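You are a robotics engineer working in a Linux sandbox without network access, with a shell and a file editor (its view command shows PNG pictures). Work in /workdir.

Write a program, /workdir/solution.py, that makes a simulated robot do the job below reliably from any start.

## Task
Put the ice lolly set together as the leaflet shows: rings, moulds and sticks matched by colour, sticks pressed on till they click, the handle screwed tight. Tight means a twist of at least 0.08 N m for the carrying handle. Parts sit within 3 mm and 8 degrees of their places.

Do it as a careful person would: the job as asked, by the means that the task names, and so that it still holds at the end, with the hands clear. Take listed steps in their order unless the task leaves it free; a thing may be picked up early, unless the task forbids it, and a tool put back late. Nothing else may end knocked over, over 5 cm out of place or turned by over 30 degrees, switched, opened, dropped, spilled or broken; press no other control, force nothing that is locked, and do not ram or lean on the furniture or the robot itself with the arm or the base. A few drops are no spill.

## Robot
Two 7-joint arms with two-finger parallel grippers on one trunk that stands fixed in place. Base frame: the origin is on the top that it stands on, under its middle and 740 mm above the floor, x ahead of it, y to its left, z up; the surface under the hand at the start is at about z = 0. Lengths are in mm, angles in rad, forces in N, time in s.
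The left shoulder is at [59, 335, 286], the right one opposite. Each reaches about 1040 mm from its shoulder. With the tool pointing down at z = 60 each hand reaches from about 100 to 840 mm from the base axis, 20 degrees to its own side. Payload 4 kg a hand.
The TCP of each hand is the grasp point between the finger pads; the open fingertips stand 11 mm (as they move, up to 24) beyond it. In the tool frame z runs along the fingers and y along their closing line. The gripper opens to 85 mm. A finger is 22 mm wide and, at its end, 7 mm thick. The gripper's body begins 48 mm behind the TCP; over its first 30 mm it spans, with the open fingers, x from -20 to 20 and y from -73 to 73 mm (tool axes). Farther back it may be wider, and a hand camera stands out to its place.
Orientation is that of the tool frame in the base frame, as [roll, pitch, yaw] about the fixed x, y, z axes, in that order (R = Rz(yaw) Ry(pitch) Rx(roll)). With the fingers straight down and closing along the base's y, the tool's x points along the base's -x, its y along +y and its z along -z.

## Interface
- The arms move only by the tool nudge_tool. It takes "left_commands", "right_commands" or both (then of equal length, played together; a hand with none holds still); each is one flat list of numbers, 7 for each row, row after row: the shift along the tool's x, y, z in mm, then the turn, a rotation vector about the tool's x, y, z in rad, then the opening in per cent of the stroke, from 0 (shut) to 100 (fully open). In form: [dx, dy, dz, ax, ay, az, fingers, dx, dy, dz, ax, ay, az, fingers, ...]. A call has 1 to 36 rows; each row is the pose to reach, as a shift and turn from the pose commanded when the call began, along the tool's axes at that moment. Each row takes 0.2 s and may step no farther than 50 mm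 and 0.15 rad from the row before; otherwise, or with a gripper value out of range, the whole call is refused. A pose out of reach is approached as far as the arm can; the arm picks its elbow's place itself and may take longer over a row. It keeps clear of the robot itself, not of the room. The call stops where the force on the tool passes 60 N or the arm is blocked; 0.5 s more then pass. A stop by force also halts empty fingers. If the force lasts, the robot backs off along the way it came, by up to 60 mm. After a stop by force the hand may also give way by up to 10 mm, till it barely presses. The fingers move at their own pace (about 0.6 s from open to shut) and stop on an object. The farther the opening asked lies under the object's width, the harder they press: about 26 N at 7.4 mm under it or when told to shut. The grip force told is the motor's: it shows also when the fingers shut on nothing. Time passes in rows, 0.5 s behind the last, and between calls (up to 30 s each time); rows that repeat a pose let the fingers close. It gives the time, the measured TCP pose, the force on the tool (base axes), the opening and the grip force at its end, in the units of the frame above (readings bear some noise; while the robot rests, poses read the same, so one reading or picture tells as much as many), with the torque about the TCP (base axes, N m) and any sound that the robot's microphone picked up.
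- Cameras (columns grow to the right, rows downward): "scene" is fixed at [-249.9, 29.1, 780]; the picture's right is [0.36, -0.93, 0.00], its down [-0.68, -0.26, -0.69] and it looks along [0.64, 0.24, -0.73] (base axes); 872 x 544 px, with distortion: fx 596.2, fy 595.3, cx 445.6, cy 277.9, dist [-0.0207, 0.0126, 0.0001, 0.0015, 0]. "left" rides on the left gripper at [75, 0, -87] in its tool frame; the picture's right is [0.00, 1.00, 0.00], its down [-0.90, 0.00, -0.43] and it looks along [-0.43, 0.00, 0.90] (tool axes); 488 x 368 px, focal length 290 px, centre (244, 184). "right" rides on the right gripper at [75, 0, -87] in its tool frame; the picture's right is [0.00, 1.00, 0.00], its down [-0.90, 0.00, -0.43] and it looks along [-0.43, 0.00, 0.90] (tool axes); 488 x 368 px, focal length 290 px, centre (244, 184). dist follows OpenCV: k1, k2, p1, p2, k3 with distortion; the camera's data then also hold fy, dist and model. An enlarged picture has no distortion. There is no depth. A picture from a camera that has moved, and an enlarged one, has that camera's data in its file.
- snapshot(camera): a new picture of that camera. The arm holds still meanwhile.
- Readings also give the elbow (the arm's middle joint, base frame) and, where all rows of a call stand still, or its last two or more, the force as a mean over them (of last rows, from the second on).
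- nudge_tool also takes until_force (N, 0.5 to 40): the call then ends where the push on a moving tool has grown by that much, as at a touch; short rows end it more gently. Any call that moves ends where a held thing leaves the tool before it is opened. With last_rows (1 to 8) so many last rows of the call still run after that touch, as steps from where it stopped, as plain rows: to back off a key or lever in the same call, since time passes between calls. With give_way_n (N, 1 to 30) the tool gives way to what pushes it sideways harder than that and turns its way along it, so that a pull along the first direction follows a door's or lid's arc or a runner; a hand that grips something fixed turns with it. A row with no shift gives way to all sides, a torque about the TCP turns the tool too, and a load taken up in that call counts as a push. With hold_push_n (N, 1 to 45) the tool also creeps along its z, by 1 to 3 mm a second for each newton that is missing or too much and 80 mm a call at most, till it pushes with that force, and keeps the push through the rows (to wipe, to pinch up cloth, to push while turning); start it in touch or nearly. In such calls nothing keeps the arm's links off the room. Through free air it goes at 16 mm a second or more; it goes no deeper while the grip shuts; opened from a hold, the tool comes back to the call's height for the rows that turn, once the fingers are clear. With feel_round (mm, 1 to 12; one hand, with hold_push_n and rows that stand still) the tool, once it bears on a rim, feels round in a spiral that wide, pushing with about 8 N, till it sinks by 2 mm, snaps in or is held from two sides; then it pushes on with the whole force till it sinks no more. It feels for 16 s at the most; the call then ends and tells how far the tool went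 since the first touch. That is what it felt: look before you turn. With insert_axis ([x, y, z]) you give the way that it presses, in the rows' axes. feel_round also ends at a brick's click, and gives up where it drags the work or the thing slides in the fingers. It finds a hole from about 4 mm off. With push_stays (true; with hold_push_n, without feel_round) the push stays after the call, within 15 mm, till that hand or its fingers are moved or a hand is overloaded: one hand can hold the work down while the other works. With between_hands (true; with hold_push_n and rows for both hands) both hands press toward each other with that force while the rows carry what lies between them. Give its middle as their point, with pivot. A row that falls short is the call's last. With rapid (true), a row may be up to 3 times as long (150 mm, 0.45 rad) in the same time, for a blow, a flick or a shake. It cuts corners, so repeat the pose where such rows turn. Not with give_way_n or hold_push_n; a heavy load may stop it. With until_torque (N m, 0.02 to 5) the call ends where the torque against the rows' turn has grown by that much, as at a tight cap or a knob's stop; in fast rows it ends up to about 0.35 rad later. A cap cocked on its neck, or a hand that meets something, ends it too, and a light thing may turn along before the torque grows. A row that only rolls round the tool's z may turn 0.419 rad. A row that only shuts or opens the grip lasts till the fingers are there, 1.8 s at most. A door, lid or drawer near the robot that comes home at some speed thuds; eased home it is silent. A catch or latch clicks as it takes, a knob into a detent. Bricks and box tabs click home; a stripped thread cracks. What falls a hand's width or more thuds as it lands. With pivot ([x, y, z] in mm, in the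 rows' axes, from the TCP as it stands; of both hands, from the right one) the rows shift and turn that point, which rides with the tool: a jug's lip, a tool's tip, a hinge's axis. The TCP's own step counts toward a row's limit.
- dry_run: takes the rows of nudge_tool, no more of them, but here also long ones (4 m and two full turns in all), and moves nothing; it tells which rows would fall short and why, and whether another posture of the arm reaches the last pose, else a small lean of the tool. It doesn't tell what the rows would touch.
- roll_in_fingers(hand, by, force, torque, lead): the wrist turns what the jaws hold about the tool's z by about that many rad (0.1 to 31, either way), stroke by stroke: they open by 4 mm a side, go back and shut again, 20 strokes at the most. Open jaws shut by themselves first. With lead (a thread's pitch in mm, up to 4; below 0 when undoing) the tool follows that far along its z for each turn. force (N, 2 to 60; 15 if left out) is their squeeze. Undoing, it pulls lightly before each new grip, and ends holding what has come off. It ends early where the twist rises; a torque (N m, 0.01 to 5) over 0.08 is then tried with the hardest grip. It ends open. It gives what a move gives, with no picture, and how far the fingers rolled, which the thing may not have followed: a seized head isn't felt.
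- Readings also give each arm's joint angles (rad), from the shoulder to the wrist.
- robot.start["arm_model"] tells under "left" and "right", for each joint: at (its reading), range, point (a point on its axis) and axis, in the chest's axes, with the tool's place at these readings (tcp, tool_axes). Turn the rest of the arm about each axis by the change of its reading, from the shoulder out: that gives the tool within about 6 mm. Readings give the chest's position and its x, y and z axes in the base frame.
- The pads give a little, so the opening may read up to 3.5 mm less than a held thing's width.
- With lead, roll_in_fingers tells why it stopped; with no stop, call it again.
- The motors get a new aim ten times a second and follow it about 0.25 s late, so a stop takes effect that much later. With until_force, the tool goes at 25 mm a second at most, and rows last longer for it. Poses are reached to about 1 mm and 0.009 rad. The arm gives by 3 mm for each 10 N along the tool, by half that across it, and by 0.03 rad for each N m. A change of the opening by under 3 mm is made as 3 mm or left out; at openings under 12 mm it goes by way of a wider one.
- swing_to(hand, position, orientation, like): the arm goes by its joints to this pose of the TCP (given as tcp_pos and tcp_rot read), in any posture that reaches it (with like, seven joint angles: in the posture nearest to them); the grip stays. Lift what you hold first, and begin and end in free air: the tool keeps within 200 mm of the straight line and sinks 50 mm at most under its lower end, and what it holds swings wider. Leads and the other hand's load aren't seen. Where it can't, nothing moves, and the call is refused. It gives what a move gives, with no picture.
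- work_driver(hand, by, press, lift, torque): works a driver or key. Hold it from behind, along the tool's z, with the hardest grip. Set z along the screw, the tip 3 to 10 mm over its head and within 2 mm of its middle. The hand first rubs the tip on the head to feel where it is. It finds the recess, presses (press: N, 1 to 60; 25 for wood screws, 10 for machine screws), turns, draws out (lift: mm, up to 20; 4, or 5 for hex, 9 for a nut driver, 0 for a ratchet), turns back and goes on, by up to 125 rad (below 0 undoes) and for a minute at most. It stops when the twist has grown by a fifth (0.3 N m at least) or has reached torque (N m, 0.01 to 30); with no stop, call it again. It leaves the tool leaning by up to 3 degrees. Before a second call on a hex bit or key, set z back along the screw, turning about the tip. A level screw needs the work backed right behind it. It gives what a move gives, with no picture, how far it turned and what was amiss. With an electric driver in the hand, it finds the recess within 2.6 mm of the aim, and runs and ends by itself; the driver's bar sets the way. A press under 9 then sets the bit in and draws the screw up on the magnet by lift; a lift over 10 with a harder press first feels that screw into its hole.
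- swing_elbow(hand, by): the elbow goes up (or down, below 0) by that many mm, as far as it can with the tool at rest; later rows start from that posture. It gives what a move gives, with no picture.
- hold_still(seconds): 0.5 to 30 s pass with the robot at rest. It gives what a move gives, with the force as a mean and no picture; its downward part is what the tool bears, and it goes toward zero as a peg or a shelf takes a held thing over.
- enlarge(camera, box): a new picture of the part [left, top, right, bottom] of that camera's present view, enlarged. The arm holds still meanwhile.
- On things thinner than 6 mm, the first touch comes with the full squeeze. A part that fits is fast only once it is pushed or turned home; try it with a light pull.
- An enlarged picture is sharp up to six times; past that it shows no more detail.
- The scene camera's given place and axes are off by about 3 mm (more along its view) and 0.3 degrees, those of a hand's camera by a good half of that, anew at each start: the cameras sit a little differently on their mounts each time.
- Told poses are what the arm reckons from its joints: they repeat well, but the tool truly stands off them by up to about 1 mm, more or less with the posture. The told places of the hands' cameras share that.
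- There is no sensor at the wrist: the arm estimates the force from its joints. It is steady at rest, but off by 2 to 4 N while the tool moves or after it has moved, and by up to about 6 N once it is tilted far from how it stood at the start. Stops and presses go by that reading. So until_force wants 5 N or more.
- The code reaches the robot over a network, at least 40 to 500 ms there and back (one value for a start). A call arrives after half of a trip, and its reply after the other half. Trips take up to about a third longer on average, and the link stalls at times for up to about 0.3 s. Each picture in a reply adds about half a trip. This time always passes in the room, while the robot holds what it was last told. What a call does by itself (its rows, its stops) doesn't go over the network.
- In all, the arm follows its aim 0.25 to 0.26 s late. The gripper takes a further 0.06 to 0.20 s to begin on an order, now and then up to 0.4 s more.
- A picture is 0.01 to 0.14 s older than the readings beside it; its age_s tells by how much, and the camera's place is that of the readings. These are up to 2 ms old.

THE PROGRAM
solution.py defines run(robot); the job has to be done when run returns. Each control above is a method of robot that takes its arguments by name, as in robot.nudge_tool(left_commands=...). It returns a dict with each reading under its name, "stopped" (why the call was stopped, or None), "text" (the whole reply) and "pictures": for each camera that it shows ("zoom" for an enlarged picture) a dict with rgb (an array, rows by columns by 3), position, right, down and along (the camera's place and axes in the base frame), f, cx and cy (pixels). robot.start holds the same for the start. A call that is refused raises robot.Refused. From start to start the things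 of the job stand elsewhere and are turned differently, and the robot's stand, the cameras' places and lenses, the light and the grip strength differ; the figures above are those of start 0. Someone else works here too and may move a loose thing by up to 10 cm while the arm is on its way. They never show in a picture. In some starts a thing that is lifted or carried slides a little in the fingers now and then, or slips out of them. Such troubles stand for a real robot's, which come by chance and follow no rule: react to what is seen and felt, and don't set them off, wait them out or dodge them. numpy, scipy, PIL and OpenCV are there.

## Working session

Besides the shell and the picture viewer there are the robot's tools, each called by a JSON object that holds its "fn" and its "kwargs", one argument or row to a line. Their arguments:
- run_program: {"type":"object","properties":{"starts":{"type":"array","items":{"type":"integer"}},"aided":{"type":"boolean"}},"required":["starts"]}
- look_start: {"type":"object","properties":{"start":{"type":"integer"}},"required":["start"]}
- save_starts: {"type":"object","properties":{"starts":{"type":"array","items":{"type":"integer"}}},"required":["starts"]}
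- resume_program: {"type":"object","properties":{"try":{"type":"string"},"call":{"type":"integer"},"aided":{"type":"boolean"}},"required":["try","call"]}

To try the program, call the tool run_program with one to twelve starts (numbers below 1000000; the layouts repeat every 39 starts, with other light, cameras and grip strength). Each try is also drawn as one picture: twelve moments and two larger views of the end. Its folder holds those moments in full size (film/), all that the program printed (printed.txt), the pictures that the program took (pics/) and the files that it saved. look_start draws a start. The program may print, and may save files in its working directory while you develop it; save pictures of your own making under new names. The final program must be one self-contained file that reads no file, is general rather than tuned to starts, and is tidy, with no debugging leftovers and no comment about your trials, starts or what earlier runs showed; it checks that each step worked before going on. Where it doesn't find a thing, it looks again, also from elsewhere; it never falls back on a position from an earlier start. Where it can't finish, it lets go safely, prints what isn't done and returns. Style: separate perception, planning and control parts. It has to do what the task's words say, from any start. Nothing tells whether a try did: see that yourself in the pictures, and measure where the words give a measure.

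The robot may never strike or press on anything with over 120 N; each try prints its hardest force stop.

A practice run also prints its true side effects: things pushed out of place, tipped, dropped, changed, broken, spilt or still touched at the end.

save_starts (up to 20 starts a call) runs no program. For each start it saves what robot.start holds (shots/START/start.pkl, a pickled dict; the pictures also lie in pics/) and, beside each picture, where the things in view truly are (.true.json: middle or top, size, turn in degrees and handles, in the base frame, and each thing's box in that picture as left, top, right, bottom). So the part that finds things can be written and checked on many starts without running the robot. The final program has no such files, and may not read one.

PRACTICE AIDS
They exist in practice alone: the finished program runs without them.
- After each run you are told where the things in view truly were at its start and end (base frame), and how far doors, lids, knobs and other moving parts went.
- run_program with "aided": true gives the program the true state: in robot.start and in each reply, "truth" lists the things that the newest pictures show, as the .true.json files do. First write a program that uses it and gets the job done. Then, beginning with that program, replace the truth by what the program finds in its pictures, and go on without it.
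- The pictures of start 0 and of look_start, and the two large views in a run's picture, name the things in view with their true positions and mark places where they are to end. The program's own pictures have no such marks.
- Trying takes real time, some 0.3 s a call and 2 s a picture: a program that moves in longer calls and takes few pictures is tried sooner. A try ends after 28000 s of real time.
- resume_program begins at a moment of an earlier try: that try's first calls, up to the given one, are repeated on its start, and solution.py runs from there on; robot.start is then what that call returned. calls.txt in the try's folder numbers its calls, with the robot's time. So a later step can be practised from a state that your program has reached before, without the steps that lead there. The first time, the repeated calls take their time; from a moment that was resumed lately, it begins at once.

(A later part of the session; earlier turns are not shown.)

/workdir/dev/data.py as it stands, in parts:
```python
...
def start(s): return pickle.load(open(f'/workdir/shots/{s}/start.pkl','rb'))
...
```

{"fn": "resume_program", "kwargs": {
  "try": "017_start2",
  "call": 489,
  "aided": true
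}}

```text
start 2: the program ran to its end; ended at 1082 s after 26 calls; force stops 0; side effects: lo stick2 is still touched; lo handle is still touched; lo mould1 does not stay where it was left; picture: runs/018_start2/film.png
truly, at the start (base frame, mm): lolly stand middle [351.0, 384.0, 22.0], turned 40.0 degrees; lolly mould middle [490.0, 472.0, 47.0], turned -147.0 degrees; lolly mould middle [436.0, 593.0, 39.0], turned -128.0 degrees; lolly mould middle [545.0, 350.0, 39.0], turned 135.0 degrees; lolly mould middle [451.0, 531.0, 47.0], turned -147.0 degrees; lolly mould middle [651.0, 479.0, 39.0], turned -122.0 degrees; lolly mould middle [550.0, 511.0, 47.0], turned -147.0 degrees; lolly stick middle [152.0, 223.0, 59.0], turned -135.0 degrees; lolly stick middle [224.0, 69.0, 31.0], turned -138.0 degrees; lolly stick middle [251.0, 223.0, 59.0], turned -135.0 degrees; lolly stick middle [398.0, 128.0, 23.0], turned -58.0 degrees; lolly stick middle [258.0, 322.0, 23.0], turned 57.0 degrees; lolly stick middle [202.0, 173.0, 59.0], turned -135.0 degrees; carrying handle middle [159.0, 98.0, 17.0], turned -139.0 degrees; lolly leaflet middle [534.0, 113.0, 133.0], turned -131.0 degrees; mould board middle [520.0, 491.0, 12.0], turned -147.0 degrees
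truly, at the end (base frame, mm): lolly stand middle [333.0, 397.0, 26.0], turned 8.0 degrees; lolly mould middle [274.0, 390.0, 53.0], turned -142.0 degrees; lolly mould middle [310.0, 343.0, 55.0], turned 158.0 degrees; lolly mould middle [370.0, 350.0, 55.0], turned 130.0 degrees; lolly mould middle [392.0, 406.0, 52.0], turned 160.0 degrees; lolly mould middle [296.0, 445.0, 50.0], turned 100.0 degrees; lolly stick middle [274.0, 392.0, 86.0], turned 125.0 degrees; lolly stick middle [310.0, 344.0, 88.0], turned -121.0 degrees; lolly stick middle [370.0, 352.0, 87.0], turned -116.0 degrees; lolly stick middle [392.0, 408.0, 85.0], turned -132.0 degrees; lolly stick middle [356.0, 455.0, 83.0], turned 35.0 degrees; lolly stick middle [296.0, 447.0, 83.0], turned -112.0 degrees; carrying handle middle [333.0, 401.0, 100.0], turned -85.0 degrees; mould board middle [520.0, 491.0, 12.0], turned -147.0 degrees; stick board middle [202.0, 173.0, 30.0], turned -135.0 degrees; lolly leaflet middle [534.0, 113.0, 133.0], turned -131.0 degrees
push yaw 64.2 z 160.6 M -0.03 F [-0.6, -3.9, 13.8] [27.0, -64.0]  
0 yaw 59.1 z 160.3 M 0.17 F [0.7, -3.7, 13.4] [27.0, -67.0]  
1 yaw 53.8 z 159.8 M 0.43 F [2.5, -3.0, 14.5] [27.0, -67.0]  
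2 yaw 47.8 z 159.2 M 0.49 F [3.1, -3.1, 14.6] [27.0, -67.0]  
3 yaw 42.1 z 158.4 M 0.24 F [3.6, -4.1, 15.0] [27.0, -67.0]  
4 yaw 35.9 z 157.3 M 0.17 F [3.5, -5.6, 14.2] [26.0, -68.0]  
5 yaw 30.4 z 156.8 M 0.25 F [2.3, -6.3, 12.6] [25.0, -69.0]  
6 yaw 25.1 z 156.1 M 0.54 F [0.9, -6.8, 16.2] [24.0, -70.0]  
7 yaw 18.7 z 155.3 M 0.31 F [0.9, -7.8, 13.4] [23.0, -71.0]  
8 yaw 13.2 z 155.0 M 0.12 F [-1.8, -7.6, 14.7] [22.0, -72.0]  
9 yaw 7.6 z 154.5 M 0.13 F [-1.3, -9.7, 17.0] [21.0, -73.0]  
10 yaw 1.9 z 153.8 M 0.25 F [-4.1, -8.6, 14.8] [19.0, -75.0]  
11 yaw -3.4 z 153.4 M 0.34 F [-3.4, -6.7, 15.1] [18.0, -76.0]  
12 yaw -9.6 z 153.3 M 0.27 F [-2.4, -8.1, 14.7] [17.0, -76.0]  
13 yaw -15.1 z 153.3 M 0.33 F [-3.7, -9.7, 17.2] [16.0, -78.0]  
14 yaw -21.0 z 153.2 M 0.31 F [-5.4, -8.4, 15.2] [14.0, -79.0]  
15 yaw -27.1 z 153.0 M 0.0 F [-4.0, -10.0, 15.4] [13.0, -81.0]  
16 yaw -32.8 z 153.5 M 0.07 F [-2.9, -10.6, 15.6] [13.0, -81.0]  
17 yaw -36.9 z 150.7 M -0.07 F [0.1, -1.1, -1.1] [10.0, -83.0]  stopped in row 3 (left hand): the held t
18 yaw -42.8 z 143.7 M -0.02 F [0.4, -7.4, 14.5] [10.0, -83.0]  
19 yaw -48.3 z 142.5 M 0.06 F [1.8, -9.8, 13.6] [10.0, -83.0]  
20 yaw -54.1 z 141.8 M -0.01 F [3.0, -10.9, 14.6] [10.0, -83.0]  
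21 yaw -59.7 z 131.6 M -0.08 F [2.1, -2.7, 3.2] [10.0, -83.0]  
22 yaw -65.3 z 121.0 M 0.02 F [0.5, -9.4, 12.0] [10.0, -83.0]  
23 yaw -71.2 z 120.9 M -0.01 F [0.3, -11.5, 15.0] [8.0, -85.0]
```

```bash
cd /workdir && cat src/00_head.py src/60_arm.py src/70_skills.py src/80_job.py
```

```text
"""Puts the ice lolly set together: moulds into the rings, sticks onto the moulds, handle onto the stud.

The file runs from the bottom layer up: geometry, shapes, perception, planning, control, the job.
Lengths are in mm, angles in rad, forces in N, torques in N m; places are in the robot's base frame.
"""
import itertools
from contextlib import contextmanager, suppress
from dataclasses import dataclass, replace
from functools import cache, cached_property
from typing import NamedTuple

import cv2
import numpy as np
from scipy import ndimage
from scipy.sparse.csgraph import dijkstra
from scipy.spatial.transform import Rotation

HANDS = ("left", "right")
COLOURS = ("blue", "green", "red")
X, Y, UP = np.eye(3)


# ======================================================================================
# Geometry
# ======================================================================================

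def norm(v):
    return np.linalg.norm(v, axis=-1)


def unit(v):
    v = np.asarray(v, float)
    return v / np.maximum(norm(v), 1e-9)[..., None]


def wrap(angle):
    return (angle + np.pi) % (2 * np.pi) - np.pi


def ramp(value, zero, one):
    return np.clip((value - zero) / (one - zero), 0, 1)


def heading(angle):
    """Level unit vector(s) at this angle from the base's x."""
    return np.stack([np.cos(angle), np.sin(angle), np.zeros_like(angle, dtype=float)], -1)


def turn(axis, angle):
    """Rotation matrices about one unit axis, for one angle or an array of them."""
    k = np.array([[0, -axis[2], axis[1]], [axis[2], 0, -axis[0]], [-axis[1], axis[0], 0]], float)
    angle = np.asarray(angle, float)[..., None, None]
    return np.eye(3) + np.sin(angle) * k + (1 - np.cos(angle)) * (k @ k)


def from_rotvec(v):
    return Rotation.from_rotvec(v).as_matrix()


def to_rotvec(rot):
    return Rotation.from_matrix(rot).as_rotvec()


def angle_between(a, b):
    return float(np.arccos(np.clip(unit(a) @ unit(b), -1, 1)))


def rotation_onto(a, b):
    """The smallest rotation that takes direction a to direction b."""
    return from_rotvec(unit(np.cross(a, b)) * angle_between(a, b))


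def frame_about(axis):
    """Frame(s) whose z is this axis and whose y is level."""
    side = unit(np.cross(UP, axis) + 1e-6 * Y)
    return np.stack([np.cross(side, axis), side, axis], -1)


def pointing_down(yaw):
    """Tool axes with the fingers straight down and the camera's side towards this yaw."""
    return np.column_stack([heading(yaw), np.cross(-UP, heading(yaw)), -UP])


@dataclass
class Pose:
    """A place and axes; both may carry a leading batch dimension."""
    pos: np.ndarray
    rot: np.ndarray

    def __getitem__(self, index):
        return Pose(self.pos[index], self.rot[index])

    def __matmul__(self, other):
        return Pose(self.pos + (self.rot @ other.pos[..., None])[..., 0], self.rot @ other.rot)

    def inverse(self):
        back = np.swapaxes(self.rot, -1, -2)
        return Pose(-(back @ self.pos[..., None])[..., 0], back)

    def apply(self, points):
        """Points (K, 3) given in these axes, in the outer frame: (..., K, 3)."""
        return points @ np.swapaxes(self.rot, -1, -2) + self.pos[..., None, :]

    def local(self, points):
        """Points of the outer frame in these axes."""
        return (points - self.pos) @ self.rot

    def local_columns(self, points):
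        """As local, but quicker for many points (3, N) of single precision."""
        return np.float32(self.rot.T) @ (points - np.float32(self.pos)[:, None])

    def shifted(self, by):
        return Pose(self.pos + by, self.rot)

    def backed(self, by):
        """Drawn back along its own z."""
        return Pose(self.pos - by * self.rot[..., 2], self.rot)


ORIGIN = Pose(np.zeros(3), np.eye(3))


def flat_pose(x, y, yaw):
    return Pose(np.stack([x, y, np.zeros_like(x, dtype=float)], -1), turn(UP, yaw))


def axial_pose(foot, axis=UP):
    return Pose(np.asarray(foot, float), frame_about(unit(axis)))


# ======================================================================================
# Control: the arms
# ======================================================================================

class Arm:
    """One arm's controls and newest readings. It keeps count of the pose last commanded."""

    def __init__(self, rig, hand):
        self.rig, self.hand = rig, hand
        self.kinematics = Kinematics(rig.robot.start["arm_model"][hand], rig.chest)
        self.commanded = self.pose
        self.opening = min(self.width, STROKE)
        self.held = None          # the part in the fingers, in the tool frame

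    def read(self, name):
        return np.array(self.rig.readings[f"{self.hand}_{name}"], float)

    @property
    def pose(self):
        return Pose(self.read("tcp_pos"), Rotation.from_euler("xyz", self.read("tcp_rot")).as_matrix())

    @property
    def joints(self):
        return self.read("joint angles")

    @property
    def width(self):
        return float(self.read("grip_width"))

    @property
    def twist(self):
        """The torque against a turn about the tool's z."""
        return -float(self.read("moment") @ self.pose.rot[:, 2])

    def balls(self):
        """The spheres that fill the hand and what it holds, in the tool frame."""
        centres, radii = gripper_balls(round(min(self.width, STROKE)))
        skin = self.held.skin() if self.held else np.zeros((0, 3))
        return np.vstack([centres, skin]), np.concatenate([radii, np.full(len(skin), 2.0)])

    def aim_for(self, goal):
        """The pose to command, in free air, for the tool to come to a goal as truly as it stands off now."""
        return goal @ self.pose.inverse() @ self.commanded

    def rows_to(self, goal, step, spin_step=0.14):
        """Rows (shift and turn) for a straight move from the commanded pose."""
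        change = self.commanded.inverse() @ goal
        spin = to_rotvec(change.rot)
        count = int(max(norm(change.pos) / step, norm(spin) / spin_step)) + 1
        return np.arange(1, count + 1)[:, None] / count * np.concatenate([change.pos, spin])

    def commands(self, rows):
        fingers = np.full((len(rows), 1), 100 * self.opening / STROKE)
        return {f"{self.hand}_commands": np.hstack([rows, fingers]).round(5).ravel().tolist()}

    def play(self, rows, **options):
        """Runs rows in one call; returns why the call stopped early, or None."""
        start = self.commanded
        stopped = self.rig.call("nudge_tool", **self.commands(rows), **options)["stopped"]
        self.commanded = start @ Pose(rows[-1, :3], from_rotvec(rows[-1, 3:]))
        way = unit(self.commanded.pos - start.pos)
        if stopped and "on the row's line" in stopped:
            rot = self.pose.rot if norm(rows[-1, 3:]) > 0.01 else start.rot
            self.commanded = Pose(start.pos + way * (way @ (self.pose.pos - start.pos)), rot)
        elif stopped or "hold_push_n" in options:
            self.commanded = self.pose
        return stopped

    def glide(self, goal, step=40.0, **options):
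        """Straight to a pose, step mm in each fifth of a second; returns why it stopped early, or None."""
        while True:
            rows = self.rows_to(goal, step)
            stopped = self.play(rows[:36], **options)
            if stopped or len(rows) <= 36:
                return stopped

    def can_glide(self, goal):
        reply = self.rig.robot.dry_run(**self.commands(self.rows_to(goal, 40.0)[:36]))
        return "fall short" not in reply["text"]

    def roll(self, by, step=0.4, **options):
        """Turns the tool about its own z."""
        count = int(abs(by) / step) + 1
        return self.play(np.outer(np.arange(1, count + 1) / count, [0, 0, 0, 0, 0, by]), **options)

    def swing(self, goal, joints):
        """By the joints to a pose, in the posture given; returns why it stopped early, or None."""
        orientation = Rotation.from_matrix(goal.rot).as_euler("xyz")
        try:
            stopped = self.rig.call("swing_to", hand=self.hand, position=goal.pos.tolist(),
                                    orientation=orientation.tolist(), like=joints.tolist())["stopped"]
        except self.rig.robot.Refused as refusal:
            return f"refused: {refusal}"
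        self.commanded = self.pose if stopped else goal
        return stopped

    def set_fingers(self, width):
        self.opening = float(np.clip(width, 0, STROKE))
        self.play(np.zeros((1, 6)))


class Rig:
    """The robot as a whole: its two arms and the newest readings."""

    def __init__(self, robot):
        self.robot, self.readings, self.sounds = robot, dict(robot.start), []
        self.chest = Pose(np.array(robot.start["chest position"]), np.array(robot.start["chest axes"]).T)
        self.arms = {hand: Arm(self, hand) for hand in HANDS}

    def call(self, control, **arguments):
        reply = getattr(self.robot, control)(**arguments)
        self.readings.update(reply)
        if reply.get("heard"):
            self.sounds.append(str(reply["heard"]))
        return reply

    def heard(self, *words):
        return any(word in sound for sound in self.sounds for word in words)


# ======================================================================================
# Control: the skills
# ======================================================================================

class Trouble(Exception):
    """A step didn't go as planned."""


class Surprise(Trouble):
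    """The things aren't where they were thought to be."""


class Change(Trouble):
    """Something has shifted a little: it is known where to, but the step has to be planned anew."""


class Entry(NamedTuple):
    """How a part goes into its seat; the heights are those of its foot above its final place."""
    rim: float                    # here it meets the opening
    inside: float                 # below this it has found the opening
    rest: float                   # here it stops by itself
    pushes: tuple                 # at the first attempt and at later ones


ENTRIES = {"mould": Entry(26, 19, 0, (9, 9)), "stick": Entry(4, 1.5, 0, (20, 28)), "handle": Entry(14, 9.5, 5, (7, 7))}
# The places round the aim at which an opening is felt for, with a fresh look before each round.
PROBES = [np.zeros((1, 3)), np.vstack([np.zeros(3), 1.4 * heading(np.arange(6) * np.pi / 3)]),
          2.8 * heading(np.arange(10) * np.pi / 5)]
# Where the hands look at the table from: x, y and the direction of the look in degrees.
LOOKOUTS = {
    "left": [(300, 480, -30), (380, 620, -70), (570, 560, -130), (420, 440, -140), (340, 270, -175), (590, 330, 160),
             (520, 330, 80), (330, 330, 60)],
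    "right": [(270, 130, -10), (240, -60, 10), (260, -150, -60), (380, -90, -130), (340, 60, -180), (390, -60, 110),
              (230, 60, 110)],
}
LOOKOUT_HEIGHT = 380.0
GUARD = 12.0                      # a push that ends a move which isn't meant to touch anything
SCREW_PUSH, SCREW_TORQUE, TIGHT = 15.0, 0.2, 0.13


def tool_for(arm, goal):
    """The tool's pose, turned as little as may be, at which the part in the fingers is placed like the goal."""
    tool = arm.pose
    rot = rotation_onto(tool.rot @ arm.held.axis, goal.axis) @ tool.rot
    return Pose(goal.pose.pos - rot @ arm.held.pose.pos, rot)


class Skills:
    """What the robot can do to the scene; each skill checks its outcome and keeps the scene up to date."""

    def __init__(self, rig, scene, planner):
        self.rig, self.scene, self.planner = rig, scene, planner
        self.eyes = {hand: Eye() for hand in HANDS}

    # ---------------------------------------------------------------- moving and looking

    def travel(self, arm, tool, joints):
        """Takes a hand through free air to a pose, in about the posture given."""
        joints = joints if (exact := arm.kinematics.solve(tool, joints)) is None else exact
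        for stride in (0.9, 0.5, 0.3, 0.2):
            route = self.planner.route(arm.hand, joints, arm.balls())
            if route is None:
                raise Trouble("no clear way for the arm")
            stops = [q for a, b in zip(route, route[1:])
                     for q in np.linspace(a, b, int(np.abs(b - a)[:6].max() / stride) + 2)[1:]]
            for q in stops:
                stopped = arm.swing(tool if q is stops[-1] else arm.kinematics.forward(q), q)
                self.check_grip(arm)
                if stopped and not stopped.startswith("refused"):
                    raise Surprise(f"the arm was stopped: {stopped}")
                if stopped or np.abs(arm.joints - q).max() > 0.25:
                    break
            else:
                return
        raise Trouble("the arm can't take the way planned")

    def park(self, arm):
        parked = PARKED[arm.hand]
        if np.abs(arm.joints - parked).max() > 0.2:
            self.travel(arm, arm.kinematics.forward(parked), parked)

    def begin_with(self, hand):
        self.park(self.rig.arms[other_hand(hand)])
        return self.rig.arms[hand]

    def move(self, arm, goal, step=20.0, **options):
        """A straight move that is meant to touch nothing."""
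        stopped = arm.glide(goal, step, **options)
        self.check_grip(arm)
        if stopped:
            raise Surprise(f"the hand was stopped: {stopped}")

    @contextmanager
    def way_back(self, arm, way):
        """If what is done within goes wrong, the hand comes out along this way, as far as where it began."""
        start = arm.commanded.pos
        try:
            yield
        except Trouble:
            arm.glide(arm.commanded.shifted(way * (way @ (start - arm.commanded.pos))), 15)
            raise

    def look(self, arm):
        picture = self.rig.robot.snapshot(camera=arm.hand)["pictures"][arm.hand]
        return View(picture, self.eyes[arm.hand], arm.pose, arm.width)

    def look_past_load(self, arm):
        """A picture of the scene, after the place of any part in the fingers has been checked in it."""
        view = self.look(arm)
        if arm.held:
            arm.held = check_held(arm.held, view, arm.pose, self.scene.solids())
            view.open *= view.beside(arm.held.carried(arm.pose).solids, margin=1.5)
        return view

    def survey(self, stray):
        """Looks the whole table over, from places that stray this many mm and degrees from the usual ones."""
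        views = []
        for hand, lookouts in LOOKOUTS.items():
            arm, mine = self.begin_with(hand), []
            for x, y, direction in lookouts + stray * self.planner.rng.uniform(-1, 1, (len(lookouts), 3)):
                height = LOOKOUT_HEIGHT + (50 if arm.held else 0)
                tool = Pose(np.array([x, y, height]), pointing_down(np.radians(direction + 180)))
                if (joints := self.planner.posture(hand, tool)) is not None:
                    self.travel(arm, tool, joints)
                    mine.append(self.look_past_load(arm))
            if self.eyes[hand].wood is None:
                self.eyes[hand].balance(mine)
            views += mine
        held = [arm.held.carried(arm.pose) for arm in self.rig.arms.values() if arm.held]
        return self.scene.take_in(views, list(self.eyes.values()), held)

    # ---------------------------------------------------------------- taking and letting go

    def check_grip(self, arm):
        if arm.held and arm.width < 4:
            name, arm.held = arm.held.name, None
            raise Surprise(f"the {name} slipped out of the fingers")

    def grasp(self, access):
        """Shuts the fingers on a part, looking at it on the way there; returns the arm and the part as seen."""
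        arm, part, views = self.begin_with(access.hand), access.part, []
        arm.set_fingers(access.opening)
        self.travel(arm, access.tool.backed(STANDOFF), access.backed)
        with self.way_back(arm, -access.tool.rot[:, 2]):
            for distance in (45, 0):
                views.append(self.look(arm))
                part = self.scene.check_part(part, views)
                if part is None:
                    raise Surprise(f"the {access.part.name} isn't where it was")
                if part.offset_from(access.part) > 9:
                    raise Change(f"the {part.name} lies differently")
                goal = arm.aim_for(access.tool_at(part).backed(distance))
                if not arm.can_glide(goal):
                    raise Trouble(f"the hand can't get to the {part.name}")
                self.move(arm, goal, until_force=GUARD)
            arm.set_fingers(0)
            if abs(arm.width - access.hold.width) > 4:
                arm.set_fingers(access.opening)
                raise Surprise(f"the fingers didn't close well on the {part.name}")
        return arm, part

    def take(self, access):
        arm, part = self.grasp(access)
        self.scene.parts.remove(part)
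        arm.held = part.carried(arm.pose.inverse())
        lifted = arm.commanded.shifted(STANDOFF * access.way)
        if arm.glide(arm.commanded.shifted(STANDOFF / 2 * access.way), 5, until_force=20) and arm.width > 4:
            self.let_go(arm, access.opening, arm.held.carried(arm.pose))
            raise Surprise(f"the {part.name} doesn't come away")
        arm.glide(lifted, 20)
        self.check_grip(arm)
        self.look_past_load(arm)

    def let_go(self, arm, opening, part=None):
        """Opens the fingers and draws the hand back; part is what it held, as it is left."""
        arm.held = None
        if part:
            self.scene.parts.append(part)
        arm.set_fingers(opening)
        self.move(arm, arm.commanded.backed(STANDOFF), 15)

    def put(self, transfer):
        """Puts the part in the fingers where a transfer has it end."""
        access = transfer.put
        arm = self.begin_with(access.hand)
        self.travel(arm, access.tool.shifted(STANDOFF * access.way), access.lifted)
        with self.way_back(arm, access.way):
            part = self.insert(arm, transfer.seat) if transfer.seat else self.set_down(arm, access.part)
        self.let_go(arm, access.opening, part)
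        found = self.scene.check_part(part, [self.look(arm)])
        if found is None or (transfer.seat and found.offset_from(part) > 8):
            raise Surprise(f"the {part.name} isn't where it was put")

    def check_load(self, arm):
        """As look_past_load, for a step that has been planned for the part as it sat in the fingers."""
        before, view = arm.held, self.look_past_load(arm)
        if arm.held.offset_from(before) > 5:
            raise Change(f"the {before.name} has slid in the fingers")
        return view

    def set_down(self, arm, rest):
        """Lowers the part in the fingers till it touches the table; returns it as it is left."""
        self.check_load(arm)
        tool = arm.aim_for(tool_for(arm, rest))
        self.move(arm, tool.shifted(25 * UP), until_force=GUARD)
        arm.glide(tool.shifted(-4 * UP), 1.0, until_force=5)
        self.check_grip(arm)
        return rest

    # ---------------------------------------------------------------- seating

    def insert(self, arm, seat):
        """Lowers the part in the fingers into its seat, and returns it as it is left there."""
        entry, hover = ENTRIES[seat.kind], arm.commanded.pos
        for attempt, probes in enumerate(PROBES):
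            stand = self.scene.stand
            if not self.scene.check_stand([self.check_load(arm)]):
                raise Surprise("the stand isn't where it was")
            if self.scene.stand.offset_from(stand) > 12:
                raise Change("the stand has moved")
            goal = self.scene.seated(seat)
            if self.feel_for(arm, seat, goal, probes, entry.pushes[attempt > 0]):
                return goal.placed(goal.pose.shifted(entry.rest * UP))
            self.move(arm, arm.commanded.shifted((hover - arm.commanded.pos) * UP))
        raise Trouble(f"the {arm.held.name} doesn't go into its place")

    def feel_for(self, arm, seat, goal, probes, push):
        """Pushes the part down at one place round the goal after another; tells whether it went in."""
        entry = ENTRIES[seat.kind]
        height = entry.rim + 18
        if arm.glide(arm.aim_for(tool_for(arm, goal).shifted(height * UP)), until_force=GUARD):
            self.check_grip(arm)
            return False
        tool = arm.aim_for(tool_for(arm, goal))
        for probe in probes:
            self.move(arm, tool.shifted(probe + height * UP), 3)
            self.rig.sounds.clear()
            arm.glide(tool.shifted(probe + (entry.rest - 4 - 0.35 * push) * UP), 1.5, until_force=push)
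            self.check_grip(arm)
            height = (arm.held.carried(arm.pose).pose.pos - goal.pose.pos)[2]
            if seat.kind == "stick" and self.rig.heard("snap", "click"):
                self.scene.fastened.add(seat)
                return True
            if height < entry.inside:
                return True
            height += 5
            self.move(arm, tool.shifted(probe + height * UP), 3)
        return False

    def press(self, access, seat):
        """Takes a stick that stands in its mould from the top, and presses it home."""
        arm, _ = self.grasp(access)
        start = arm.commanded
        arm.glide(start.shifted(-18 * UP), 1.5, until_force=32)
        arm.glide(start.shifted(-2 * UP), 3)
        self.let_go(arm, access.opening)
        self.scene.fastened.add(seat)

    def screw(self, access, seat):
        """Turns the handle down stroke by stroke, bearing on it so that the stand stays put, till it is tight."""
        arm, handle = self.grasp(access)
        arm.set_fingers(access.opening)
        back, forth = self.planner.free_roll(arm.hand, arm.balls(), handle)
        arm.roll(back)
        for _ in range(int(40 / (forth - back)) + 2):
            arm.set_fingers(0)
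            if abs(arm.width - access.hold.width) > 4:
                break
            start, slack = arm.pose, arm.twist
            stopped = arm.roll(forth - back, step=0.2, hold_push_n=SCREW_PUSH, until_torque=SCREW_TORQUE)
            if stopped and arm.twist - slack > TIGHT:
                self.scene.fastened.add(seat)
                break
            arm.set_fingers(access.opening)
            rolled = to_rotvec(start.rot.T @ arm.pose.rot)[2]
            lower = start.shifted(-THREAD_PITCH * rolled / (2 * np.pi) * UP)
            arm.roll(-rolled)
            arm.glide(arm.aim_for(lower))
        self.let_go(arm, access.opening)
        if seat not in self.scene.fastened:
            raise Surprise("the handle didn't get tight")

    # ---------------------------------------------------------------- ending

    def put_down_here(self, arm):
        """Lowers the part in the fingers straight down till it touches something, and lets it go."""
        lowest = arm.held.carried(arm.pose).skin()[:, 2].min()
        arm.glide(arm.commanded.shifted(-(lowest + 3) * UP), 3, until_force=5)
        self.let_go(arm, arm.width + 15)


# ======================================================================================
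# The job
# ======================================================================================

class Job:
    """Works out the next step from the state of the scene, does it, and looks again after any trouble."""

    MOST_STEPS, MOST_SURVEYS = 90, 12

    def __init__(self, robot):
        self.rig = Rig(robot)
        self.scene = Scene([arm.kinematics.column for arm in self.rig.arms.values()])
        self.planner = Planner(self.scene, self.rig.arms)
        self.skills = Skills(self.rig, self.scene, self.planner)
        self.transfer = None      # the one under way
        self.surveys, self.doubtful = 0, True

    def missing(self):
        """What remains to be done, in words."""
        if len(self.scene.fixtures) < len(FIXTURES):
            return [f"the {kind} wasn't found" for kind in FIXTURES if kind not in self.scene.fixtures]
        occupants = self.scene.occupants()
        return [f"a {self.scene.seated(seat).name} is " + ("not fastened" if seat in occupants else "not in its place")
                for seat in SEATS if seat not in occupants or (seat.kind != "mould" and seat not in self.scene.fastened)]

    def survey(self):
        self.surveys += 1
        self.doubtful = not self.skills.survey(stray=0 if self.surveys == 1 else 25)

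    @contextmanager
    def trying(self, access):
        """If what is done by this access goes wrong, another is preferred from then on."""
        try:
            yield
        except Trouble as trouble:
            if not isinstance(trouble, Change):
                self.planner.shun(access)
            raise

    def step(self):
        """Does one step; tells whether there was any to do."""
        holding = [arm for arm in self.rig.arms.values() if arm.held]
        if holding:
            onward = self.planner.onward(self.transfer, holding[0].held)
            if onward is None:
                raise Surprise("no place for the part in the fingers")
            self.transfer = onward
            with self.trying(onward.put):
                self.skills.put(onward)
            return True
        for seat, part in self.scene.occupants().items():
            if seat.kind != "mould" and seat not in self.scene.fastened and (access := self.planner.from_the_top(part)):
                with self.trying(access):
                    (self.skills.press if seat.kind == "stick" else self.skills.screw)(access, seat)
                return True
        self.transfer = self.planner.next_transfer()
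        if self.transfer:
            with self.trying(self.transfer.take):
                self.skills.take(self.transfer.take)
        return self.transfer is not None

    def work(self):
        for arm in self.rig.arms.values():
            arm.glide(arm.pose.shifted((LOOKOUT_HEIGHT + 10 - arm.pose.pos[2]) * UP))
        for _ in range(self.MOST_STEPS):
            try:
                if self.doubtful:
                    if self.surveys == self.MOST_SURVEYS:
                        return
                    self.survey()
                elif not self.step():
                    if not self.missing():
                        return
                    self.doubtful = True
            except Trouble as trouble:
                print(f"Trouble: {trouble}")
                self.doubtful |= isinstance(trouble, Surprise)

    def finish(self):
        """Leaves both hands empty and clear of the work."""
        for arm in self.rig.arms.values():
            with suppress(Trouble):
                if arm.held:
                    self.skills.put_down_here(arm)
                self.skills.park(arm)


def run(robot):
    job = Job(robot)
    job.work()
    job.finish()
    print("Not done: " + "; ".join(job.missing()) if job.missing() else "The set is put together.")
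```

```bash
cd /workdir && sed -n '445,500p' runs/017_start2/calls.txt | cut -c1-200; ls runs/018_start2
```

```text
445 946.6 s nudge_tool
446 947.8 s nudge_tool
447 949.5 s nudge_tool
448 950.4 s nudge_tool
449 951.6 s nudge_tool
450 956.8 s nudge_tool
451 958.9 s nudge_tool
452 962.0 s nudge_tool
453 962.9 s nudge_tool
454 964.1 s nudge_tool
455 969.8 s nudge_tool
456 971.9 s nudge_tool
457 975.0 s nudge_tool
458 975.8 s nudge_tool
459 977.6 s nudge_tool
460 978.8 s nudge_tool
461 979.8 s nudge_tool
462 980.7 s nudge_tool
463 981.5 s nudge_tool
464 982.8 s nudge_tool
465 988.5 s nudge_tool
466 990.0 s nudge_tool
467 993.1 s nudge_tool
468 994.0 s nudge_tool
469 995.2 s nudge_tool
470 1001.5 s nudge_tool
471 1002.5 s nudge_tool
472 1004.9 s nudge_tool
473 1005.8 s nudge_tool
474 1007.4 s nudge_tool
475 1012.5 s nudge_tool
476 1014.0 s nudge_tool
477 1017.1 s nudge_tool
478 1018.0 s nudge_tool
479 1019.9 s nudge_tool
480 1025.1 s nudge_tool
481 1026.8 s nudge_tool
482 1029.8 s nudge_tool
483 1030.7 s nudge_tool
484 1032.5 s nudge_tool
485 1038.2 s nudge_tool
486 1040.3 s nudge_tool
487 1043.4 s nudge_tool
488 1044.2 s nudge_tool
489 1046.0 s nudge_tool
490 1048.1 s nudge_tool
491 1049.2 s nudge_tool
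492 1050.4 s nudge_tool
493 1051.3 s nudge_tool
494 1053.1 s nudge_tool
495 1054.1 s nudge_tool
496 1055.3 s nudge_tool
497 1056.2 s nudge_tool
498 1057.1 s nudge_tool
499 1058.8 s nudge_tool
500 1059.8 s nudge_tool
calls.txt
film
film.png
pics
printed.txt
solution.py
```

View /workdir/runs/018_start2/film.png

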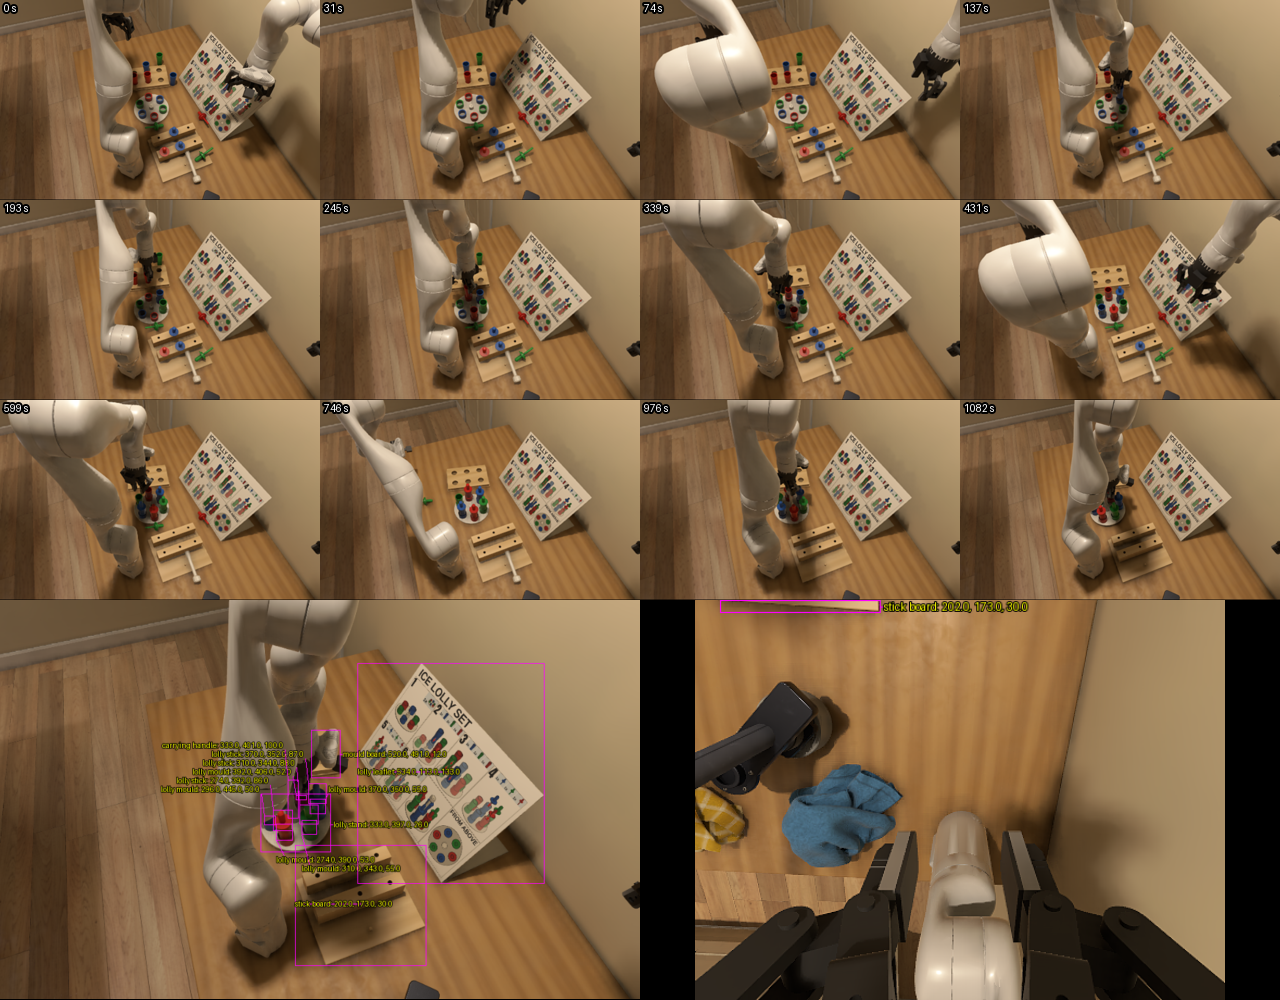

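```bash
cd /workdir && cat > solution.py <<'EOF'
import numpy as np
def run(robot):
    def show(tag,r):
        T={t['name']:t['yaw'] for t in r.get('truth') or [] if t['name'] in('carrying handle','lolly stand')}
        print(tag,'yaw',round(np.degrees(r['left_tcp_rot'][2]),1),'xyz',r['left_tcp_pos'],'M',r['left_moment'][2],'F',r['left_contact_force'],list(T.values()),r.get('heard') or '',(r['stopped'] or '')[:40])
        return r
    robot.snapshot(camera='left')
    z0=robot.start['left_tcp_pos'][2]
    high=0
    for stroke in range(8):
        r=show('push',robot.nudge_tool(left_commands=[0]*7*3,hold_push_n=12,push_stays=True))
        n=0
        for i in range(6):
            a=0.4
            r=show(i,robot.nudge_tool(left_commands=[0,0,0,0,0,a/2,0]+[0,0,0,0,0,a,0]*3,hold_push_n=12,push_stays=True));n+=a
            if r['left_moment'][2]>0.17:
                ms=[]
                for j in range(3):
                    a=0.1
                    r=show(' t',robot.nudge_tool(left_commands=[0,0,0,0,0,a,0]*3,hold_push_n=12,push_stays=True));n+=a
                    ms.append(r['left_moment'][2])
                if np.mean(ms)>0.17:
                    high=1;break
        r=show('open',robot.nudge_tool(left_commands=[0,0,0,0,0,0,55]))
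        if high:break
        r=robot.nudge_tool(left_commands=sum([[0,0,0,0,0,-n*k/7,55] for k in range(1,8)],[]))
        z0-=0.2*n
        r=show('back',robot.nudge_tool(left_commands=[0,0,r['left_tcp_pos'][2]-z0,0,0,0,55]))
        r=show('shut',robot.nudge_tool(left_commands=[0,0,0,0,0,0,0]))
EOF
cat src/10_shapes.py | sed -n 1,200p
```

```text
# ======================================================================================
# Solids. Each tells its distance from points (3, N), and its outline as seen from an eye:
# points on it, with outward normals that stand square to the line of sight.
# ======================================================================================

OUTLINE_STEP = 2.5


@dataclass(eq=False)
class Box:
    """Its outline is that of its +z face."""
    pose: Pose
    half: np.ndarray
    tint: str = "pale"

    @classmethod
    def spanning(cls, low, high, frame=ORIGIN, tint="pale"):
        low, high = np.array(low, float), np.array(high, float)
        return cls(frame @ ORIGIN.shifted((low + high) / 2), (high - low) / 2, tint)

    @property
    def bounds(self):
        return self.pose.pos, norm(self.half)

    def distance(self, points):
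        over = np.abs(self.pose.local_columns(points)) - self.half[:, None].astype(np.float32)
        return np.sqrt((np.maximum(over, 0) ** 2).sum(0)) + np.minimum(over.max(0), 0)

    def corners(self):
        return self.pose.apply(self.half * list(itertools.product((-1, 1), repeat=3)))

    def outline(self, eye):
        points, normals = [], []
        for out, along in ((X, Y), (-X, Y), (Y, X), (-Y, X)):
            span = self.half @ along
            edge = self.half * (out + UP) + np.arange(4 - span, span - 3, 2 * OUTLINE_STEP)[:, None] * along
            normal = unit(np.cross(along, edge - self.pose.local(eye)))
            points.append(edge)
            normals.append(normal * np.sign(normal @ out)[:, None])
        return self.pose.apply(np.vstack(points)), np.vstack(normals) @ self.pose.rot.T


class Profile:
    """The side view of a turned body: corners (height, radius) from its foot to its top."""

    CELL, BORDER = 0.25, 30.0

    def __init__(self, *corners):
        self.corners = np.array([(corners[0][0], 0), *corners, (corners[-1][0], 0)], float)
        self.length, self.radius = self.corners.max(0)
        heights = np.arange(-self.BORDER, self.length + self.BORDER, self.CELL)[:, None]
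        inside = np.arange(0, self.radius + self.BORDER, self.CELL) < self.radius_at(heights)
        self.field = self.CELL * (ndimage.distance_transform_edt(~inside) - ndimage.distance_transform_edt(inside))
        self.field -= np.sign(self.field) * self.CELL / 2

    def radius_at(self, height):
        return np.interp(height, *self.corners.T, left=0, right=0)

    def distance(self, height, radius):
        row, column = (height + self.BORDER) / self.CELL, radius / self.CELL
        near_row, near_column = np.clip(row, 0, len(self.field) - 1), np.minimum(column, self.field.shape[1] - 1)
        beyond = self.CELL * np.sqrt((row - near_row) ** 2 + (column - near_column) ** 2)
        return self.field[(near_row + 0.5).astype(int), (near_column + 0.5).astype(int)] + beyond

    @cached_property
    def slopes(self):
        """The outward normal of each side, as its angle above the level."""
        rise, spread = np.diff(self.corners, axis=0).T
        return np.arctan2(-spread, rise)

    @cached_property
    def rims(self):
        """Samples round the corners: height, radius, azimuth, and the range of their normals' slopes."""
        return np.array([(height, radius, azimuth, low, high)
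                         for (height, radius), low, high in zip(self.corners[1:], self.slopes, self.slopes[1:])
                         for azimuth in np.linspace(0, 2 * np.pi, int(2 * np.pi * radius / OUTLINE_STEP), False)]).T

    @cached_property
    def flanks(self):
        """Samples along the sides: height, radius and their normals' slope."""
        return np.array([(*(a + (b - a) * (height - a[0]) / (b[0] - a[0])), slope)
                         for a, b, slope in zip(self.corners, self.corners[1:], self.slopes)
                         for height in np.arange(a[0] + 1, b[0], OUTLINE_STEP)]).T

    def outline(self, eye):
        height, radius, slope = self.flanks
        facing = (radius + np.tan(slope) * (height - eye[2])) / max(np.hypot(*eye[:2]), 1e-6)
        edge_on = np.abs(facing) < 1
        samples = [np.array([height[edge_on], radius[edge_on],
                             np.arctan2(eye[1], eye[0]) + side * np.arccos(facing[edge_on]), slope[edge_on]])
                   for side in (-1, 1)]
        height, radius, azimuth, low, high = self.rims
        slope = np.arctan((heading(azimuth) @ eye - radius) / (height - eye[2] + 1e-6))
        samples.append(np.array([height, radius, azimuth, slope])[:, (low <= slope) & (slope <= high)])
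        height, radius, azimuth, slope = np.hstack(samples)[..., None]
        out = heading(azimuth[:, 0])
        return radius * out + height * UP, np.cos(slope) * out + np.sin(slope) * UP


@dataclass(eq=False)
class Turned:
    pose: Pose
    profile: Profile
    tint: str = "pale"

    @property
    def bounds(self):
        half = self.profile.length / 2
        return self.pose.pos + half * self.pose.rot[:, 2], np.hypot(half, self.profile.radius)

    def distance(self, points):
        x, y, z = self.pose.local_columns(points)
        return self.profile.distance(z, np.sqrt(x * x + y * y))

    def outline(self, eye):
        points, normals = self.profile.outline(self.pose.local(eye))
        return self.pose.apply(points), normals @ self.pose.rot.T


@dataclass(eq=False)
class Balls:
    centres: np.ndarray
    radii: np.ndarray
    tint = None

    @cached_property
    def bounds(self):
        middle = self.centres.mean(0)
        return middle, (norm(self.centres - middle) + self.radii).max()

    def distance(self, points):
        squares = (points ** 2).sum(0) - 2 * self.centres @ points + (self.centres ** 2).sum(-1)[:, None]
        return (np.sqrt(np.maximum(squares, 0)) - self.radii[:, None]).min(0)


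def gaps(solids, centres, radii=0.0, far=40.0):
    """The gap from each sphere (..., 3) to the nearest solid, capped at far."""
    points = np.ascontiguousarray(centres.reshape(-1, 3).T, np.float32)
    sizes = np.broadcast_to(np.float32(radii), centres.shape[:-1]).ravel()
    gap = np.full(len(sizes), far, np.float32)
    if len(sizes):
        low, high, largest, squares = points.min(1), points.max(1), sizes.max(), (points ** 2).sum(0)
        for solid in solids:
            middle, reach = solid.bounds
            within = reach + far + largest
            if norm(middle - np.clip(middle, low, high)) < within:
                near = slice(None) if reach > 200 else np.flatnonzero(
                    squares - np.float32(2 * middle) @ points < np.float32(within ** 2 - middle @ middle))
                gap[near] = np.minimum(gap[near], solid.distance(points[:, near]) - sizes[near])
    return gap.reshape(centres.shape[:-1])


# ======================================================================================
# The shapes of the set, of the things round it and of the robot
# ======================================================================================

PROFILES = {
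    "mould": Profile((0, 12.7), (1.5, 14.2), (30, 14.2), (62, 17.9), (78, 17.9)),
    "stick": Profile((0, 2.8), (2, 4.25), (49, 4.25), (49, 14.6), (53, 14.6), (53, 20.5), (55.5, 21), (57.5, 20.4),
                     (58, 7.5), (92, 7.5), (95, 4.6)),
    "handle": Profile((0, 10), (16, 10), (34, 7), (105, 7), (111, 15.6), (127, 15.6), (132, 12)),
}
COUNTS = {"mould": 2, "stick": 2, "handle": 1}    # of each colour
STAND_FLOOR, RING_TOP, BOSS_TOP, STUD_TOP = 10.0, 36.0, 30.0, 44.0
RING_COLOURS = ("red", "green", "blue") * 2       # anticlockwise from the stand's own x
RING_FLOORS = 60 * heading(np.arange(6) * np.pi / 3) + STAND_FLOOR * UP
RING = Profile((0, 19), (RING_TOP - STAND_FLOOR, 19))
STICK_SEAT = 25.0                                 # a clicked stick's foot above its mould's foot
THREAD_START, THREAD_PITCH = 35.0, 1.25           # the handle's foot where it meets the thread


def panel(foot, top, width, tint):
    """A card that leans from a foot line to a top line, both along x; its +z face is on the -y side."""
    foot, top = np.array(foot, float), np.array(top, float)
    slope = unit(top - foot)
    frame = Pose(foot, np.column_stack([X, slope, np.cross(X, slope)]))
    return Box.spanning((-width / 2, 0, -4), (width / 2, norm(top - foot), 0), frame, tint)


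# Solids without a tint are kept clear of, but not looked for.
FIXTURES = {
    "stand": [Turned(ORIGIN, Profile((0, 88), (STAND_FLOOR, 88))),
              Turned(ORIGIN, Profile((0, 12), (BOSS_TOP, 10), (BOSS_TOP, 4), (STUD_TOP, 4)), None),
              *(Turned(axial_pose(floor), RING, colour) for floor, colour in zip(RING_FLOORS, RING_COLOURS))],
    "leaflet": [panel((0, -96.5, 1), (0, 58.5, 265), 420, "pale"), panel((0, 92.5, 0), (0, 58.5, 262), 420, None)],
    "stick board": [Box.spanning((-100, -115, 0), (100, 115, 8)),
                    *(Box.spanning((x - 17, -100, 8), (x + 17, 100, 60)) for x in (0, -70)),
                    Box.spanning((62, -4, 8), (70, 4, 22), tint=None)],
    "mould board": [Box.spanning((-72, -110, 8), (72, 110, 24)), Box.spanning((-75, -115, 0), (75, 115, 8))],
}
# The holes and pegs that hold a part upright: where its foot stands, and how far it must rise to come free.
SOCKETS = {
    ("mould", "mould board"): (np.array([(x, y, 8) for x in (-36, 36) for y in (-70, 0, 70)], float), 16.0),
    ("stick", "stick board"): (np.array([(x, y, 11) for x in (-70, 0) for y in (-70, 0, 70)], float), 49.0),
    ("handle", "stick board"): (np.array([(66, 0, 8)], float), 14.0),
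    ("mould", "stand"): (RING_FLOORS, RING_TOP - STAND_FLOOR),
    ("stick", "stand"): (RING_FLOORS + STICK_SEAT * UP, 53.0),
    ("handle", "stand"): (np.array([BOSS_TOP * UP]), STUD_TOP - BOSS_TOP),
```

{"fn": "resume_program", "kwargs": {
  "try": "017_start2",
  "call": 474,
  "aided": true
}}

```text
start 2: the program ran to its end; ended at 1055 s after 34 calls; force stops 0; side effects: none; picture: runs/019_start2/film.png
truly, at the start (base frame, mm): lolly stand middle [351.0, 384.0, 22.0], turned 40.0 degrees; lolly mould middle [490.0, 472.0, 47.0], turned -147.0 degrees; lolly mould middle [436.0, 593.0, 39.0], turned -128.0 degrees; lolly mould middle [545.0, 350.0, 39.0], turned 135.0 degrees; lolly mould middle [451.0, 531.0, 47.0], turned -147.0 degrees; lolly mould middle [651.0, 479.0, 39.0], turned -122.0 degrees; lolly mould middle [550.0, 511.0, 47.0], turned -147.0 degrees; lolly stick middle [152.0, 223.0, 59.0], turned -135.0 degrees; lolly stick middle [224.0, 69.0, 31.0], turned -138.0 degrees; lolly stick middle [251.0, 223.0, 59.0], turned -135.0 degrees; lolly stick middle [398.0, 128.0, 23.0], turned -58.0 degrees; lolly stick middle [258.0, 322.0, 23.0], turned 57.0 degrees; lolly stick middle [202.0, 173.0, 59.0], turned -135.0 degrees; carrying handle middle [159.0, 98.0, 17.0], turned -139.0 degrees; lolly leaflet middle [534.0, 113.0, 133.0], turned -131.0 degrees; mould board middle [520.0, 491.0, 12.0], turned -147.0 degrees
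truly, at the end (base frame, mm): lolly stand middle [352.0, 383.0, 22.0], turned 13.0 degrees; lolly mould middle [294.0, 369.0, 49.0], turned -136.0 degrees; lolly mould middle [335.0, 325.0, 49.0], turned 164.0 degrees; lolly mould middle [393.0, 339.0, 49.0], turned 139.0 degrees; lolly mould middle [410.0, 397.0, 49.0], turned 167.0 degrees; lolly mould middle [369.0, 441.0, 49.0], turned -137.0 degrees; lolly mould middle [310.0, 426.0, 49.0], turned 104.0 degrees; lolly stick middle [294.0, 369.0, 82.0], turned 131.0 degrees; lolly stick middle [335.0, 325.0, 82.0], turned -115.0 degrees; lolly stick middle [393.0, 339.0, 82.0], turned -106.0 degrees; lolly stick middle [410.0, 397.0, 82.0], turned -126.0 degrees; lolly stick middle [369.0, 441.0, 82.0], turned 46.0 degrees; lolly stick middle [310.0, 426.0, 82.0], turned -108.0 degrees; carrying handle middle [352.0, 383.0, 96.0], turned -80.0 degrees; mould board middle [520.0, 491.0, 12.0], turned -147.0 degrees; stick board middle [202.0, 173.0, 30.0], turned -135.0 degrees
 [32.0, -41.0]  
0 yaw -89.5 xyz [349.6, 382.2, 156.8] M 0.01 F [-10.9, -0.2, 11.9] [30.0, -63.0]  
1 yaw -112.4 xyz [352.4, 382.4, 156.0] M -0.14 F [-7.6, -0.1, 12.6] [27.0, -86.0]  
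2 yaw -135.2 xyz [350.5, 383.4, 156.3] M -0.06 F [-9.6, 2.8, 11.3] [27.0, -109.0]  
3 yaw -157.9 xyz [350.7, 384.3, 156.4] M -0.01 F [-8.9, 5.8, 10.8] [27.0, -132.0]  
4 yaw 178.8 xyz [355.0, 382.8, 155.6] M -0.03 F [-0.8, 2.6, 10.9] [19.0, -155.0]  
5 yaw 156.0 xyz [355.4, 384.4, 155.5] M -0.08 F [-0.7, 7.3, 10.5] [19.0, -178.0]  
open yaw 155.8 xyz [353.3, 381.8, 149.9] M -0.1 F [-0.6, -0.6, -1.9] [19.0, -178.0]  
back yaw -66.7 xyz [353.0, 381.6, 157.6] M -0.13 F [-1.8, 0.0, -2.4] [19.0, -178.0]  
shut yaw -66.6 xyz [353.9, 382.0, 158.9] M -0.01 F [-0.2, 1.0, 0.1] [19.0, -178.0]  
push yaw -66.6 xyz [356.3, 382.7, 157.2] M -0.07 F [1.1, 2.4, 11.3] [19.0, -178.0]  
0 yaw -89.4 xyz [356.8, 382.9, 157.3] M 0.02 F [3.8, 1.6, 13.3] [19.0, 159.0]  
1 yaw -112.4 xyz [357.3, 382.9, 157.2] M -0.13 F [3.3, 0.2, 13.0] [19.0, 136.0]  
2 yaw -135.4 xyz [357.8, 382.4, 156.8] M -0.08 F [2.5, 0.5, 13.1] [19.0, 112.0]  
3 yaw -158.3 xyz [357.8, 381.9, 156.7] M -0.14 F [4.6, -0.3, 11.2] [19.0, 89.0]  
4 yaw 178.8 xyz [358.1, 381.4, 156.5] M -0.02 F [3.5, -1.2, 13.2] [19.0, 67.0]  
5 yaw 155.8 xyz [357.9, 381.0, 156.4] M -0.06 F [5.4, -2.5, 13.5] [19.0, 44.0]  
open yaw 155.8 xyz [352.6, 381.3, 151.4] M -0.04 F [0.3, -0.3, -1.8] [19.0, 44.0]  
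back yaw -66.9 xyz [352.5, 381.9, 156.9] M -0.04 F [-0.7, 0.1, -0.8] [19.0, 44.0]  
shut yaw -66.8 xyz [354.0, 382.4, 157.2] M 0.02 F [1.3, 0.6, -0.4] [19.0, 44.0]  
push yaw -66.8 xyz [354.7, 382.7, 156.7] M 0.02 F [-0.2, 1.1, 13.0] [19.0, 44.0]  
0 yaw -89.6 xyz [355.0, 382.8, 156.6] M -0.11 F [1.9, 2.7, 10.3] [19.0, 21.0]  
1 yaw -112.4 xyz [356.0, 382.7, 156.5] M -0.1 F [1.8, 2.5, 12.4] [19.0, -2.0]  
2 yaw -135.5 xyz [356.4, 382.3, 156.4] M 0.09 F [3.4, 0.5, 11.2] [19.0, -26.0]  
3 yaw -158.2 xyz [356.8, 381.8, 156.3] M 0.08 F [4.1, -1.2, 10.5] [19.0, -48.0]  
4 yaw 178.7 xyz [353.9, 381.7, 156.0] M 0.01 F [-1.0, -2.7, 12.2] [16.0, -71.0]  
5 yaw 156.7 xyz [352.8, 381.5, 155.0] M 0.34 F [-3.2, 0.0, 10.6] [16.0, -78.0]  
 t yaw 151.2 xyz [353.0, 381.4, 154.6] M 0.48 F [-1.9, -2.6, 11.3] [15.0, -79.0]  
 t yaw 145.0 xyz [353.0, 381.3, 154.2] M 0.36 F [-4.1, -0.2, 13.1] [13.0, -81.0]  
 t yaw 139.2 xyz [353.2, 381.1, 153.8] M 0.24 F [-4.0, 0.4, 13.8] [13.0, -81.0]  
open yaw 138.7 xyz [352.8, 381.2, 149.4] M -0.11 F [-1.7, 0.3, -1.2] [13.0, -80.0]
```

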